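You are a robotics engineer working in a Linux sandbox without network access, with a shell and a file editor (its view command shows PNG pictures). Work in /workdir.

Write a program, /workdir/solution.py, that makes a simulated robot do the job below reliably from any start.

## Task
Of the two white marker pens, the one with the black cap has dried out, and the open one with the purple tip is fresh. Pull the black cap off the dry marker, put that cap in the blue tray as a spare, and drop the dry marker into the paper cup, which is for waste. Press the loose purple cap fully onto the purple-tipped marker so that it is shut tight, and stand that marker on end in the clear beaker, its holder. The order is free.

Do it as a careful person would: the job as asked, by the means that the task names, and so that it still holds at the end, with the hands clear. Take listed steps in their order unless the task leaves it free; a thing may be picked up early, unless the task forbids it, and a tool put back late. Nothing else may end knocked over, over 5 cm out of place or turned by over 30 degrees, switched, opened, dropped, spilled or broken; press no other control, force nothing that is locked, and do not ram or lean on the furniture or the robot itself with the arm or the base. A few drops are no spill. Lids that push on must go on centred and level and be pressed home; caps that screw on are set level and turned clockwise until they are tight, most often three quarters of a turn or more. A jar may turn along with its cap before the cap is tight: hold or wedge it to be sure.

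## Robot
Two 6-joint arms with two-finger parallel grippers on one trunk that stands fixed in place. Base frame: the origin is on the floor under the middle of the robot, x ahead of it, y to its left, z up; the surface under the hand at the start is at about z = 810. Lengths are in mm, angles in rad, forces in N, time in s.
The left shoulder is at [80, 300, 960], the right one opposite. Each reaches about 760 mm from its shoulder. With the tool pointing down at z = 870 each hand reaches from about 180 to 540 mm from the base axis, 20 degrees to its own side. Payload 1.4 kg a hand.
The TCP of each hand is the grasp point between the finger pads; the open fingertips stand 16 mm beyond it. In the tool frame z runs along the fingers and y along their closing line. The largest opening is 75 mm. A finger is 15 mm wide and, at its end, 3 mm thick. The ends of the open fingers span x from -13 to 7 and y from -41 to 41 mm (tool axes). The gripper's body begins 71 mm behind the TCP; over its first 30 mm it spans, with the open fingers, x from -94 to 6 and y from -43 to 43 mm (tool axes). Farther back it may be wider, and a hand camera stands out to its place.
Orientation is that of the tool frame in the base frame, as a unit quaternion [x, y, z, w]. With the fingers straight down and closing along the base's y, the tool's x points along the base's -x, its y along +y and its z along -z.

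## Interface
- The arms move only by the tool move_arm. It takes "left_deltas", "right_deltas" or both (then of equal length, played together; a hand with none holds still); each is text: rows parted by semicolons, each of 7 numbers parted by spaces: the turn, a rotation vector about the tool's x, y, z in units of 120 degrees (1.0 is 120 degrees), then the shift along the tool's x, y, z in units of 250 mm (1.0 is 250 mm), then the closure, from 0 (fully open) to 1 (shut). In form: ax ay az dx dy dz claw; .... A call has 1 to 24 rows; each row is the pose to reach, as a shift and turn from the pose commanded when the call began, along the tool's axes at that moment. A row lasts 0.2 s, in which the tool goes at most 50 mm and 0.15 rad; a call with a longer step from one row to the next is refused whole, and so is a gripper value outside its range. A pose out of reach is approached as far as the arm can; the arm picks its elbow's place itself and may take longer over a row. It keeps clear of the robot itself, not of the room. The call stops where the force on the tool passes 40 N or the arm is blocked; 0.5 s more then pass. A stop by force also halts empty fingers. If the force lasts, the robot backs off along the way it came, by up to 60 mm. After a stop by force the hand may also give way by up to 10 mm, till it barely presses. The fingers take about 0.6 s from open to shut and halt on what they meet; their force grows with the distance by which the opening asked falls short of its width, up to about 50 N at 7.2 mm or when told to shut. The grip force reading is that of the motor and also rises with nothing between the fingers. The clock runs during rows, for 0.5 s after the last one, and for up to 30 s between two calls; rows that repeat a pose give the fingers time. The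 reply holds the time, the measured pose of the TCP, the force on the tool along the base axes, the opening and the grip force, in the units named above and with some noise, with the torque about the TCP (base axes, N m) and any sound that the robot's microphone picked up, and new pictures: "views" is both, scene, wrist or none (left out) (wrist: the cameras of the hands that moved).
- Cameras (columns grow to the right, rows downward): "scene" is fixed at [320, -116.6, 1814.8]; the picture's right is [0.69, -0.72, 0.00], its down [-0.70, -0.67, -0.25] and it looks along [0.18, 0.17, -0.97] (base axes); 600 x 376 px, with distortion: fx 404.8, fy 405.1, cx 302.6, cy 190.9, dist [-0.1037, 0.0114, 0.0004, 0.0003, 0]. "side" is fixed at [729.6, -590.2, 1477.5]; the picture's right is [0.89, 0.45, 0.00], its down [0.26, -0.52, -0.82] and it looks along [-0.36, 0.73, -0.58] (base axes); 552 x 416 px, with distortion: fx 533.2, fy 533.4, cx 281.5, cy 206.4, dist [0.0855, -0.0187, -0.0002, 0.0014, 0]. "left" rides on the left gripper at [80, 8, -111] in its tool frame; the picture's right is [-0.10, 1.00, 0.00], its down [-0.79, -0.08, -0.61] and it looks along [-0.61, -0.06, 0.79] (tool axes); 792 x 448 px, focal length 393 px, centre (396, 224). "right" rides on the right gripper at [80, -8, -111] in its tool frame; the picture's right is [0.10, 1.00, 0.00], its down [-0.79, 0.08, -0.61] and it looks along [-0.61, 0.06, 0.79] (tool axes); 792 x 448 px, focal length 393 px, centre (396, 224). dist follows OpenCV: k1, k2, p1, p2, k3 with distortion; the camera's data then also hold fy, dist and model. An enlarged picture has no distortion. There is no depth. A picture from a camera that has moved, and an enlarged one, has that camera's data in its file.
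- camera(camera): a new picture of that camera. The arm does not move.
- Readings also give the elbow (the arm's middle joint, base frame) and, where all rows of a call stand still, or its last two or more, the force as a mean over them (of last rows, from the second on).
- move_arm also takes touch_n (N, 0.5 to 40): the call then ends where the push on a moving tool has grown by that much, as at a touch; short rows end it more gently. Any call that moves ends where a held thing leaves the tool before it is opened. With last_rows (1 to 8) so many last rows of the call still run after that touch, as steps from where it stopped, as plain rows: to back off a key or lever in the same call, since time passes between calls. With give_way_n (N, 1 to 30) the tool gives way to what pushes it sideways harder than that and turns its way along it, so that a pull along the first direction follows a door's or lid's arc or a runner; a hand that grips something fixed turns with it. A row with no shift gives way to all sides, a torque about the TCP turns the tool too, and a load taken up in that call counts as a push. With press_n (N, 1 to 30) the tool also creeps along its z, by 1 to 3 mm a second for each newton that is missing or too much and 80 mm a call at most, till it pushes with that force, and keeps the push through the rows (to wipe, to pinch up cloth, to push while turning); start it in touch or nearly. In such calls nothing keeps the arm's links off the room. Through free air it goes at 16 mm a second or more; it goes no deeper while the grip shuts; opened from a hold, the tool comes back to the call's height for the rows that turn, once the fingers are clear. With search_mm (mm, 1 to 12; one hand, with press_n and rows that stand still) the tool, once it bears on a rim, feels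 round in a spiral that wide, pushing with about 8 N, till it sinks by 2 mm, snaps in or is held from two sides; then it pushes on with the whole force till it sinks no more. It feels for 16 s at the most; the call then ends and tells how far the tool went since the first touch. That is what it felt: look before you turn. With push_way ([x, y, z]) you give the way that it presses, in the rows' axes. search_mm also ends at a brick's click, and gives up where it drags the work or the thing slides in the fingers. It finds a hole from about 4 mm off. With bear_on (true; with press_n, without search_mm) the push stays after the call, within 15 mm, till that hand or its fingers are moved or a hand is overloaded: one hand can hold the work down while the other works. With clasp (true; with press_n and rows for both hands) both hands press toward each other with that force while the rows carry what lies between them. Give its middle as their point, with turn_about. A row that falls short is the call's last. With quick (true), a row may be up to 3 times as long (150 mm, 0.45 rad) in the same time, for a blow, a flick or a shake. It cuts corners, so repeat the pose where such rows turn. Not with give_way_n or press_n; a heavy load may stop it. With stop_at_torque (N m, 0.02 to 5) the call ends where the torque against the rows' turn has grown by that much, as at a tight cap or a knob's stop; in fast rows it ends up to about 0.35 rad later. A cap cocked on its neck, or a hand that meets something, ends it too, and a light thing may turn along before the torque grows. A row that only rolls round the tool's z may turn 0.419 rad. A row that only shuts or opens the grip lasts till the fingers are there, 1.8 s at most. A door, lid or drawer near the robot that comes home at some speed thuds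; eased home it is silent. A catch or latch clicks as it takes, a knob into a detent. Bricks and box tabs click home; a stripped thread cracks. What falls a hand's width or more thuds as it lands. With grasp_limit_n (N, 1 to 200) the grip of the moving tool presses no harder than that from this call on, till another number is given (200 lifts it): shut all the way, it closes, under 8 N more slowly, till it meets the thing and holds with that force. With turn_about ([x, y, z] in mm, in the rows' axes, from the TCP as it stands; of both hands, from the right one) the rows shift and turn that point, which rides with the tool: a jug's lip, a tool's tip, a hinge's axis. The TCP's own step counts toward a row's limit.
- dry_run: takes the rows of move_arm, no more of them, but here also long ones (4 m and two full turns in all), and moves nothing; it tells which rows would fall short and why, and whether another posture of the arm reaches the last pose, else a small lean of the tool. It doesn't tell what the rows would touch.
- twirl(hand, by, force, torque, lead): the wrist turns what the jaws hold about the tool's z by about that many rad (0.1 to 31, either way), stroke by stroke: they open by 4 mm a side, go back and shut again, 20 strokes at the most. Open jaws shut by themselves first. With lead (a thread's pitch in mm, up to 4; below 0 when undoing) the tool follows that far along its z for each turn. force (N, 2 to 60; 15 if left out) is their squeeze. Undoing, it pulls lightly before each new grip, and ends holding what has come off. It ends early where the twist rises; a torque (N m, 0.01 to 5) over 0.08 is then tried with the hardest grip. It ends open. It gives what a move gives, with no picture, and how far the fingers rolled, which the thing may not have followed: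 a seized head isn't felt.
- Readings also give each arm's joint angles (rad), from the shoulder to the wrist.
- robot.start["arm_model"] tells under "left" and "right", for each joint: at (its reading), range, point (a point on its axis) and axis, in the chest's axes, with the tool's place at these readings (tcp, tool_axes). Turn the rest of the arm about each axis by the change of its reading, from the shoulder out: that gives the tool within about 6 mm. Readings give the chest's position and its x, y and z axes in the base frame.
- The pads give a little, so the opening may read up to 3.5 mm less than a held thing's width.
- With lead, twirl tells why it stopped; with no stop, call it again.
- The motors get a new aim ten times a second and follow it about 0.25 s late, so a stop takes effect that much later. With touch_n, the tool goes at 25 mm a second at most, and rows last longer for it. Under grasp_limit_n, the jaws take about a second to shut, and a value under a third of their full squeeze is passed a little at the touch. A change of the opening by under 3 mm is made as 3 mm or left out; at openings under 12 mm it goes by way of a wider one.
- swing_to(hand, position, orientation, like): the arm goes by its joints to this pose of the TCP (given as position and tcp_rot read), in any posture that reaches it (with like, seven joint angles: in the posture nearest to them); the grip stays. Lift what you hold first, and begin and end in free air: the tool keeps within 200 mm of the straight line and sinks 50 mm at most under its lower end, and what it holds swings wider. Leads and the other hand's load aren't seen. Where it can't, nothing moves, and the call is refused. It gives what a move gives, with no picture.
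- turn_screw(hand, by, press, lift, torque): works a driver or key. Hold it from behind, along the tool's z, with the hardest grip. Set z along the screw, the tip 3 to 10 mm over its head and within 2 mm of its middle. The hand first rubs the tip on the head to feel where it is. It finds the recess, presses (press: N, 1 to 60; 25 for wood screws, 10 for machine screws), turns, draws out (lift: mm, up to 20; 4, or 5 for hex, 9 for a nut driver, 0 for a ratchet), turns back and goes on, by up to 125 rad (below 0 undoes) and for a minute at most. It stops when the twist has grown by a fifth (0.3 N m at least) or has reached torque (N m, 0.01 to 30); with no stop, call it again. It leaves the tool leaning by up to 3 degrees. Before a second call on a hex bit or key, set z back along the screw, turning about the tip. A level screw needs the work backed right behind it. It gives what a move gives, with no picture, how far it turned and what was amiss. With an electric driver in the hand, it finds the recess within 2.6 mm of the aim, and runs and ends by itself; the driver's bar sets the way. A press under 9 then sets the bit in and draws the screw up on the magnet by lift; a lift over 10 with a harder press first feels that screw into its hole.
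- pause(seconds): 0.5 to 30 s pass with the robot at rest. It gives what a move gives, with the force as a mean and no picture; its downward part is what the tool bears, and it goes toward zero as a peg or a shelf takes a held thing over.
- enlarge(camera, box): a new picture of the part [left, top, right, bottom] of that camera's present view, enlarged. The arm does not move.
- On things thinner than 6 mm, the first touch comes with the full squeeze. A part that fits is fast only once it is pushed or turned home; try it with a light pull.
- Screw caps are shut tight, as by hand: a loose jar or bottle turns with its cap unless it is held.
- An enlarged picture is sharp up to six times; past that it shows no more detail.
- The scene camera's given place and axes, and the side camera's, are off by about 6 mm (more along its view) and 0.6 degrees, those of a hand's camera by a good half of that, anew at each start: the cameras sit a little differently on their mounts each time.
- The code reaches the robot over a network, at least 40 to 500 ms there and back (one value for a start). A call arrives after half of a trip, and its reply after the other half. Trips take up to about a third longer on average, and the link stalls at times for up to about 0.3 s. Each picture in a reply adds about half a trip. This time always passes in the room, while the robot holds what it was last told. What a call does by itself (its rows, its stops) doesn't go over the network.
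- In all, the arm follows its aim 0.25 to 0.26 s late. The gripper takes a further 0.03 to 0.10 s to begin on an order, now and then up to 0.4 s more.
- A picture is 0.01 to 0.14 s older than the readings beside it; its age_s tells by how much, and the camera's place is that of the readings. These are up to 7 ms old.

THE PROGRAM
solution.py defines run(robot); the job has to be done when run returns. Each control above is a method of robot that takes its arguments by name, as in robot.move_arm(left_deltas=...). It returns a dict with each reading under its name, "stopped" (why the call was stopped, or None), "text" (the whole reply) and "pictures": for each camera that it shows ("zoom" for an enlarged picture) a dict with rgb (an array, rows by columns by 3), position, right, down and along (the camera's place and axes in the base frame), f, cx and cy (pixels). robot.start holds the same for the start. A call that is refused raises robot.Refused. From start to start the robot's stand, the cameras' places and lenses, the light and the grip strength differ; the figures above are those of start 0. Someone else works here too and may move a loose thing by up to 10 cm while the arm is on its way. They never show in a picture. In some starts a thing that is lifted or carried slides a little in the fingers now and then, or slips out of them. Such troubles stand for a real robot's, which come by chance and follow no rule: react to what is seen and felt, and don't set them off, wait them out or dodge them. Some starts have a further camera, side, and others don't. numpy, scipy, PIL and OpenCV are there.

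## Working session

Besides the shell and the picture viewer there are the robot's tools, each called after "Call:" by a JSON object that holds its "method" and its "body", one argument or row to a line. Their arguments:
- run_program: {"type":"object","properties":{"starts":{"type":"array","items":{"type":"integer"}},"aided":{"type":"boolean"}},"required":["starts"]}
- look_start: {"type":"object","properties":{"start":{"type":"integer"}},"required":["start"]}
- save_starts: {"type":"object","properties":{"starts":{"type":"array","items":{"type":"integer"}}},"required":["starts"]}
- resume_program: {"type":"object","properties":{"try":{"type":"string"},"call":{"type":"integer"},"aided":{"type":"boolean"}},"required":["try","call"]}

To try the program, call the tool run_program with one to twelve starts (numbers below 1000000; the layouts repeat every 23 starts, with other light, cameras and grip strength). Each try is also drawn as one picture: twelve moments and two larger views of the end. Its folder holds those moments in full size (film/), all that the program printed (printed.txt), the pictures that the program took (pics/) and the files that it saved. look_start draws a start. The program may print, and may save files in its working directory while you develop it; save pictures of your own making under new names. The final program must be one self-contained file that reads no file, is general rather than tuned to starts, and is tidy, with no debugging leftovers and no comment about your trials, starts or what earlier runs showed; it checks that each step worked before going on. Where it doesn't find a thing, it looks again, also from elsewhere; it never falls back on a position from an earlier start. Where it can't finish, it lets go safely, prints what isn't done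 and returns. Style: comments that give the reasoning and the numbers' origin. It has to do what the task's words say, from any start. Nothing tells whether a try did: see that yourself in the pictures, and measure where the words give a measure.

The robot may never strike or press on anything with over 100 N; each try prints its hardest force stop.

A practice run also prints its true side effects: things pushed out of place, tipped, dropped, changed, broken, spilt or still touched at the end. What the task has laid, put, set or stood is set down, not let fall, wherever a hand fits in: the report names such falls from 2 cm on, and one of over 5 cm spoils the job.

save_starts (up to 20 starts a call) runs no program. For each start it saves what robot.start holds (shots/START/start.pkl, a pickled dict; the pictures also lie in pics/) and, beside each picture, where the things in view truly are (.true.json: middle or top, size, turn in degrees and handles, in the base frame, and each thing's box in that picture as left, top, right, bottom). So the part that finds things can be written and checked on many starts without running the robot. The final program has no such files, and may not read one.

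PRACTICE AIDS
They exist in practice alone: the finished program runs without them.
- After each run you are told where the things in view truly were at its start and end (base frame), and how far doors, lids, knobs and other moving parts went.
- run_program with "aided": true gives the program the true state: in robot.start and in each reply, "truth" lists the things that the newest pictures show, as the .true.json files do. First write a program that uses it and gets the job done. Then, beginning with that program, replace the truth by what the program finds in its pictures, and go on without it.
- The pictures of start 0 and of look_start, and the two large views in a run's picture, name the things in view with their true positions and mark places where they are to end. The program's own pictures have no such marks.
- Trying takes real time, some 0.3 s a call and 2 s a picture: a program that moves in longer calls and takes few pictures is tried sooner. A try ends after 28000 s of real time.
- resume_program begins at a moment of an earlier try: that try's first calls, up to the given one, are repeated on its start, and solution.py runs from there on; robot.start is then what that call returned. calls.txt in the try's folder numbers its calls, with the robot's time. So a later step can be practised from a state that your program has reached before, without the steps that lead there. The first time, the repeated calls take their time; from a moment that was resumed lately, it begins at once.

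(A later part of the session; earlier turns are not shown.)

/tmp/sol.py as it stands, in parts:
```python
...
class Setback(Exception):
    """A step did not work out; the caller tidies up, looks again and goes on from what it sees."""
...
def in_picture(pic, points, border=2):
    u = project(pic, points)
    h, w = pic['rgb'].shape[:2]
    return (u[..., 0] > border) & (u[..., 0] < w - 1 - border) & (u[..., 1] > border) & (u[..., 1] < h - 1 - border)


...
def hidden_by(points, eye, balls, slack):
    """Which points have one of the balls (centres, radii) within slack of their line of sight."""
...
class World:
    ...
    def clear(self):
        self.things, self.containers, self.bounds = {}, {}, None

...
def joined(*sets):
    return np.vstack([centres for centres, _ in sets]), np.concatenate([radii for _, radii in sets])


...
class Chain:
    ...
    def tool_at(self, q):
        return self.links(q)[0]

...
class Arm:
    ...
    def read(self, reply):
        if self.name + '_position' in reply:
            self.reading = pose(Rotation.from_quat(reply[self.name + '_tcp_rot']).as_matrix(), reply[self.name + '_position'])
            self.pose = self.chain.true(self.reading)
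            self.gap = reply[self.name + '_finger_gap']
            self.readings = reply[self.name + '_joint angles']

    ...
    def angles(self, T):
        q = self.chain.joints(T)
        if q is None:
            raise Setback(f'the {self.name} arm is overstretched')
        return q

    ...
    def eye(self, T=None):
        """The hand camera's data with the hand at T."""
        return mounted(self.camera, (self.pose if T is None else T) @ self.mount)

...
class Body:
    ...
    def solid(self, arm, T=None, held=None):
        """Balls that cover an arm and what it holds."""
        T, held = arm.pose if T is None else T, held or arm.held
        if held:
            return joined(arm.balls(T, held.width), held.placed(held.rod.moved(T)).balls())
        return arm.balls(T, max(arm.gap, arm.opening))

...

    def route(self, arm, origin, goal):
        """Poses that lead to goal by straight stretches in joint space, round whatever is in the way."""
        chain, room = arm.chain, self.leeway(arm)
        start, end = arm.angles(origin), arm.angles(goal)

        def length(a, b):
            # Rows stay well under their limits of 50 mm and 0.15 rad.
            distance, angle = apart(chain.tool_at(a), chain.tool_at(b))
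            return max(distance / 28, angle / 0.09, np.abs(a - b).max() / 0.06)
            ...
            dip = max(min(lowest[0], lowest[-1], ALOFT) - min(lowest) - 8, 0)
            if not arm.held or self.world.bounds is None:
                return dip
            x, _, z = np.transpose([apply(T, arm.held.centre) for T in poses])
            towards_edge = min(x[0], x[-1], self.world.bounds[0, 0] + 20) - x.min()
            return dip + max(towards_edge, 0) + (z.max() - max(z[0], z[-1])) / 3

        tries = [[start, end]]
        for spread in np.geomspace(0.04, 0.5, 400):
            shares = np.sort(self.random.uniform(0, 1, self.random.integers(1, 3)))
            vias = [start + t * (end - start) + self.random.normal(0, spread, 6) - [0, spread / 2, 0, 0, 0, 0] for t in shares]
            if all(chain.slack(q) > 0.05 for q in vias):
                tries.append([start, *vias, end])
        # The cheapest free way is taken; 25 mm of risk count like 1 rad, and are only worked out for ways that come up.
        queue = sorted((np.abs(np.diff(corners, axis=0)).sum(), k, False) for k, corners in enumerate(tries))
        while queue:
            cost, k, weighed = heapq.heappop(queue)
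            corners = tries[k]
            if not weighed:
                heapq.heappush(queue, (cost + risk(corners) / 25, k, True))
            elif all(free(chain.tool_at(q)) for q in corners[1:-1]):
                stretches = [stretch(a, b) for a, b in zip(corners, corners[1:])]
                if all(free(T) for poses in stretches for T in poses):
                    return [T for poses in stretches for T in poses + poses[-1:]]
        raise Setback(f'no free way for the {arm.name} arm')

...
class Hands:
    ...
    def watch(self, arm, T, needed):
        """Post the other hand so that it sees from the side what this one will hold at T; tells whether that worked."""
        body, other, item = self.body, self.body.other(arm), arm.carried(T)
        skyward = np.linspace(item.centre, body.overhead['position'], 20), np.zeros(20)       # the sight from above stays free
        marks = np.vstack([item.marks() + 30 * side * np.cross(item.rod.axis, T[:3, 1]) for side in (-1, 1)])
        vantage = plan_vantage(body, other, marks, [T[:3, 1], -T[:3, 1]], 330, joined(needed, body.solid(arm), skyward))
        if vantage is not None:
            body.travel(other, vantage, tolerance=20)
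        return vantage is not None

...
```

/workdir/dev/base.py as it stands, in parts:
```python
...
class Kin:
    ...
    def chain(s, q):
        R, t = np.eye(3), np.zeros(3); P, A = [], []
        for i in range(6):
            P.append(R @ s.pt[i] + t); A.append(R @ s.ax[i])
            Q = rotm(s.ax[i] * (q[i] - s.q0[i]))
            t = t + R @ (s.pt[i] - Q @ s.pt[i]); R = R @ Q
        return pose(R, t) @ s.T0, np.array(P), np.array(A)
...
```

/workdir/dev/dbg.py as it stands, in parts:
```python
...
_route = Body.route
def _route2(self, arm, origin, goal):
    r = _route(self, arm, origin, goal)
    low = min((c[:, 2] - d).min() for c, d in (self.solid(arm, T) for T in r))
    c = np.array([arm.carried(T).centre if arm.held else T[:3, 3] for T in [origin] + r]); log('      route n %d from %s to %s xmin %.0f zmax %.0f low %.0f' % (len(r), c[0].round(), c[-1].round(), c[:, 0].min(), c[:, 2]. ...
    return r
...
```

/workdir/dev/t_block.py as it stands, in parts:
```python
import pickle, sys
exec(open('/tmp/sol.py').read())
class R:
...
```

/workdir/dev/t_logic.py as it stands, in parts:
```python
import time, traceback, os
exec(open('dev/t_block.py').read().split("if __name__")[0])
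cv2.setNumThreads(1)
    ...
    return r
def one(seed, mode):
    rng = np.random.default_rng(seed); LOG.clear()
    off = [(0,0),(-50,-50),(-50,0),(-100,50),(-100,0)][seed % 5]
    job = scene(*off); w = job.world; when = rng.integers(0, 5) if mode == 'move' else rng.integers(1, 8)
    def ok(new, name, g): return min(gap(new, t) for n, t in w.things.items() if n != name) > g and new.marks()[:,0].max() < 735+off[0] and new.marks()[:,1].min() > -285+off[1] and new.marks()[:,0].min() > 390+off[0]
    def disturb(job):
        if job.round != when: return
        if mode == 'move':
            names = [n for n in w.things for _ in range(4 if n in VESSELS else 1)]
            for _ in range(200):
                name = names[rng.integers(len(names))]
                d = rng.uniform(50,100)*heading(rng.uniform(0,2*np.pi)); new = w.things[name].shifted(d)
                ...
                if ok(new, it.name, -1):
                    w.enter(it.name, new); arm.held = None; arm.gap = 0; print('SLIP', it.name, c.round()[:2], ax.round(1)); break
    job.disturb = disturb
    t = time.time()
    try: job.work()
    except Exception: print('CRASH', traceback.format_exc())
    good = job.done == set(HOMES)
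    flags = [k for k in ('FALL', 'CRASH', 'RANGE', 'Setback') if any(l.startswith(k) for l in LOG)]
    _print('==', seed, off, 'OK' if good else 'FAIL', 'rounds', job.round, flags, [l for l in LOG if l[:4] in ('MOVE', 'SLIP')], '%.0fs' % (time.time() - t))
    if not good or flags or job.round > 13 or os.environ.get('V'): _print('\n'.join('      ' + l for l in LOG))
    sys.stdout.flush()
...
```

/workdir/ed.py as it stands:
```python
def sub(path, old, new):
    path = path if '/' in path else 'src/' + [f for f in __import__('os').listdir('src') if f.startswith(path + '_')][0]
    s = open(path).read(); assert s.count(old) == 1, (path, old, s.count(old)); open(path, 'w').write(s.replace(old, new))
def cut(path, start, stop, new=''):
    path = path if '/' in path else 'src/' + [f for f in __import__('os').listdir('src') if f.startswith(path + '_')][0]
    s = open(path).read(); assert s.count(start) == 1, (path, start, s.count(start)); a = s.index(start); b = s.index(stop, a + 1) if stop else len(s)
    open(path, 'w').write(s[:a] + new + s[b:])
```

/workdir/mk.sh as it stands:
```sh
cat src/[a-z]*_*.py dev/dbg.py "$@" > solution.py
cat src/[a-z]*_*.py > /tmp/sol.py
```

```bash
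cd /workdir && cat src/[a-z]*_*.py > /tmp/sol_a.py && PYTHONPATH=. python - <<'EOF'
from ed import *
sub('j', """        vantage = plan_vantage(body, other, marks, [T[:3, 1], -T[:3, 1]], 330, joined(needed, body.solid(arm), skyward))
""", """        centres, radii = joined(*(body.solid(arm, arm.chain.tool_at(q)) for q in np.linspace(arm.angles(arm.pose), arm.angles(T), 9)))
        passage = centres, radii - 40             # a route can bend, so it needs less room than its ends
        vantage = plan_vantage(body, other, marks, [T[:3, 1], -T[:3, 1]], 330, joined(needed, body.solid(arm), skyward, passage))
""")
s = open('dev/t_logic.py').read()
s = s.replace("def one(seed, mode):", """_pv = plan_vantage
def plan_vantage(body, arm, marks, *a):
    T = _pv(body, arm, marks, *a)
    SEEN.append(0 if T is None else round(100 * (in_picture(arm.eye(T), marks, 8) & ~hidden_by(marks, arm.eye(T)['position'], body.solid(arm, T), 7)).mean()))
    return T
SEEN = []
def one(seed, mode):
    SEEN.clear()""").replace("'%.0fs' % (time.time() - t))", "'%.0fs' % (time.time() - t), 'seen', *SEEN)")
open('dev/t_logic.py', 'w').write(s)
s = open('dev/t_block.py').read().replace("exec(open('/tmp/sol.py').read())", "import os\nexec(open(os.environ.get('SOL', '/tmp/sol.py')).read())"); open('dev/t_block.py', 'w').write(s)
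EOF
cat src/[a-z]*_*.py > /tmp/sol.py
export OMP_NUM_THREADS=1 OPENBLAS_NUM_THREADS=1
SOL=/tmp/sol_a.py python dev/t_logic.py move "[24,64,81,90,126,140]+list(range(200,215))" > /tmp/l0.txt & python dev/t_logic.py move "[24,64,81,90,126,140]+list(range(200,215))" > /tmp/l1.txt; wait; grep == /tmp/l0.txt | cut -c1-130;  grep == /tmp/l1.txt | cut -c1-130
```

```text
== 24 (-100, 0) OK rounds 13 [] ['MOVE cup [-63. -32.]'] 12s seen 100 100
== 64 (-100, 0) OK rounds 10 [] ['MOVE black marker [70. 31.]'] 8s seen 100 100
== 81 (-50, -50) OK rounds 15 ['FALL', 'Setback'] ['MOVE beaker [ 52. -32.]'] 28s seen 100 100 0 100
== 90 (0, 0) OK rounds 13 [] ['MOVE cup [-84. -10.]'] 10s seen 100
== 126 (-50, -50) OK rounds 9 [] ['MOVE black marker [45. 34.]'] 7s seen 100 100
== 140 (0, 0) OK rounds 13 [] ['MOVE cup [-75. -29.]'] 10s seen 100
== 200 (0, 0) OK rounds 9 [] ['MOVE beaker [82. 16.]'] 6s seen 100 100
== 201 (-50, -50) OK rounds 9 [] ['MOVE purple marker [-77.   6.]'] 7s seen 100 100
== 202 (-50, 0) OK rounds 9 [] ['MOVE cup [-60.  24.]'] 7s seen 100 100
== 203 (-100, 50) OK rounds 9 [] ['MOVE tray [57. 35.]'] 7s seen 100 100
== 204 (-100, 0) OK rounds 9 [] ['MOVE beaker [-67. -61.]'] 7s seen 100 100
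== 205 (0, 0) OK rounds 9 [] ['MOVE black marker [ 27. -55.]'] 7s seen 100 100
== 206 (-50, -50) OK rounds 9 [] ['MOVE tray [69. -1.]'] 7s seen 100 100
== 207 (-50, 0) OK rounds 9 [] ['MOVE cup [ 56. -50.]'] 7s seen 100 100
== 208 (-100, 50) OK rounds 9 [] ['MOVE beaker [22. 81.]'] 8s seen 100 100
== 209 (-100, 0) OK rounds 9 [] ['MOVE cup [-31. -73.]'] 7s seen 100 100
== 210 (0, 0) OK rounds 9 [] ['MOVE black marker [-46. -21.]'] 7s seen 100 100
== 211 (-50, -50) OK rounds 11 [] ['MOVE beaker [17. 67.]'] 15s seen 100 100
== 212 (-50, 0) OK rounds 9 [] ['MOVE cup [37. 45.]'] 7s seen 100 100
== 213 (-100, 50) OK rounds 9 [] ['MOVE cup [ 36. -60.]'] 7s seen 100 100
== 214 (-100, 0) OK rounds 9 [] ['MOVE cup [68. 21.]'] 7s seen 100 100
== 24 (-100, 0) OK rounds 13 [] ['MOVE cup [-63. -32.]'] 13s seen 100 100
== 64 (-100, 0) OK rounds 10 [] ['MOVE black marker [70. 31.]'] 9s seen 100 100
== 81 (-50, -50) OK rounds 15 ['FALL', 'Setback'] ['MOVE beaker [ 52. -32.]'] 28s seen 100 100 0 100
== 90 (0, 0) OK rounds 13 [] ['MOVE cup [-84. -10.]'] 10s seen 100
== 126 (-50, -50) OK rounds 9 [] ['MOVE black marker [45. 34.]'] 7s seen 100 100
== 140 (0, 0) OK rounds 13 [] ['MOVE cup [-75. -29.]'] 10s seen 100
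== 200 (0, 0) OK rounds 9 [] ['MOVE beaker [82. 16.]'] 6s seen 100 100
== 201 (-50, -50) OK rounds 9 [] ['MOVE purple marker [-77.   6.]'] 7s seen 100 100
== 202 (-50, 0) OK rounds 9 [] ['MOVE cup [-60.  24.]'] 7s seen 100 100
== 203 (-100, 50) OK rounds 9 [] ['MOVE tray [57. 35.]'] 7s seen 100 100
== 204 (-100, 0) OK rounds 9 [] ['MOVE beaker [-67. -61.]'] 7s seen 100 100
== 205 (0, 0) OK rounds 9 [] ['MOVE black marker [ 27. -55.]'] 7s seen 100 100
== 206 (-50, -50) OK rounds 9 [] ['MOVE tray [69. -1.]'] 7s seen 100 100
== 207 (-50, 0) OK rounds 9 [] ['MOVE cup [ 56. -50.]'] 7s seen 100 100
== 208 (-100, 50) OK rounds 9 [] ['MOVE beaker [22. 81.]'] 7s seen 100 100
== 209 (-100, 0) OK rounds 9 [] ['MOVE cup [-31. -73.]'] 7s seen 100 100
== 210 (0, 0) OK rounds 9 [] ['MOVE black marker [-46. -21.]'] 7s seen 100 100
== 211 (-50, -50) OK rounds 11 [] ['MOVE beaker [17. 67.]'] 14s seen 100 100
== 212 (-50, 0) OK rounds 9 [] ['MOVE cup [37. 45.]'] 7s seen 100 100
== 213 (-100, 50) OK rounds 9 [] ['MOVE cup [ 36. -60.]'] 7s seen 100 100
== 214 (-100, 0) OK rounds 9 [] ['MOVE cup [68. 21.]'] 7s seen 100 100
```

```bash
cd /workdir && export OMP_NUM_THREADS=1 OPENBLAS_NUM_THREADS=1
sed 's/np.geomspace(0.04, 0.5, 400)/np.geomspace(0.04, 0.5, 3000)/' /tmp/sol.py > /tmp/sol_b.py; sed 's/np.geomspace(0.04, 0.5, 400)/np.geomspace(0.04, 0.5, 3000)/' /tmp/sol_a.py > /tmp/sol_c.py
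SOL=/tmp/sol_b.py python dev/t_logic.py move "[81,200]" | grep == > /tmp/x1 & SOL=/tmp/sol_c.py python dev/t_logic.py move "[81,200]" | grep == ; wait; cat /tmp/x1; V=1 python dev/t_logic.py move "[90]"
```

```text
== 81 (-50, -50) OK rounds 9 [] ['MOVE beaker [ 52. -32.]'] 11s seen 100 100
== 200 (0, 0) OK rounds 9 [] ['MOVE beaker [82. 16.]'] 10s seen 100 100
== 81 (-50, -50) OK rounds 9 [] ['MOVE beaker [ 52. -32.]'] 11s seen 100 100
== 200 (0, 0) OK rounds 9 [] ['MOVE beaker [82. 16.]'] 10s seen 100 100
== 90 (0, 0) OK rounds 13 [] ['MOVE cup [-84. -10.]'] 10s seen 100
      pick purple cap [460.  70.] [0. 0. 1.] r [ 4.19  0.52  0.   21.5  42.  ] room 32
      pick purple marker [500. -89.] [ 0. -1.  0.] l [  3.14   0.66   0.   -68.    42.  ] room 30
      bring_together l purple marker
      MOVE cup [-84. -10.]
      deliver r purple marker
      pick black marker [470. 153.] [ 0. -1.  0.] l [  0.   0.   0. -42.  42.] room 21
      put_aside l black marker
      pick black marker [467. -30.] [0.9 0.5 0. ] r [  3.14   0.17   0.   -68.    42.  ] room 43
      put_aside r black marker
      pick black marker [467. -30.] [1. 0. 0.] r [ 3.14  0.35  0.   24.   42.  ] room 36
      take_barrel r black marker
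      deliver l black marker
      put_aside r black cap
      pick black cap [467. -30.] [1. 0. 0.] l [ 3.14  0.35  0.   21.5  42.  ] room 36
      deliver l black cap
      The purple marker is in the beaker.
      The black cap is in the tray.
      The black marker is in the cup.
```

```bash
cd /workdir && PYTHONPATH=. python - <<'EOF'
from ed import *
sub('j', """        centres, radii = joined(*(body.solid(arm, arm.chain.tool_at(q)) for q in np.linspace(arm.angles(arm.pose), arm.angles(T), 9)))
        passage = centres, radii - 40             # a route can bend, so it needs less room than its ends
        vantage = plan_vantage(body, other, marks, [T[:3, 1], -T[:3, 1]], 330, joined(needed, body.solid(arm), skyward, passage))
""", """        vantage = plan_vantage(body, other, marks, [T[:3, 1], -T[:3, 1]], 330, joined(needed, body.solid(arm), skyward))
""")
sub('f', "def route(self, arm, origin, goal):", "def route(self, arm, origin, goal, count=400):")
sub('f', "np.geomspace(0.04, 0.5, 400)", "np.geomspace(0.04, 0.5, count)")
sub('f', """        raise Setback(f'no free way for the {arm.name} arm')""", """        if count < 3000:                          # a narrow passage takes more tries to hit
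            return self.route(arm, origin, goal, 8 * count)
        raise Setback(f'no free way for the {arm.name} arm')""")
sub('dev/dbg.py', """def _route2(self, arm, origin, goal):
    r = _route(self, arm, origin, goal)""", """def _route2(self, arm, origin, goal, *a):
    r = _route(self, arm, origin, goal, *a)""")
sub('dev/t_logic.py', "rng.integers(0, 5) if mode", "rng.integers(0, 5 if seed < 1000 else 2) if mode")
EOF
cat src/[a-z]*_*.py > /tmp/sol.py; cp /tmp/sol.py solution.py; cp -r src src_v12
export OMP_NUM_THREADS=1 OPENBLAS_NUM_THREADS=1
python dev/t_logic.py move "range(1000,1200)" > /tmp/l0.txt 2>&1 & python dev/t_logic.py slip "range(160,330)" > /tmp/l1.txt 2>&1; wait
```

```text
Still running in the background as job /tmp/bash_jobs.1000/dd06460b449d (pid 2950).
```

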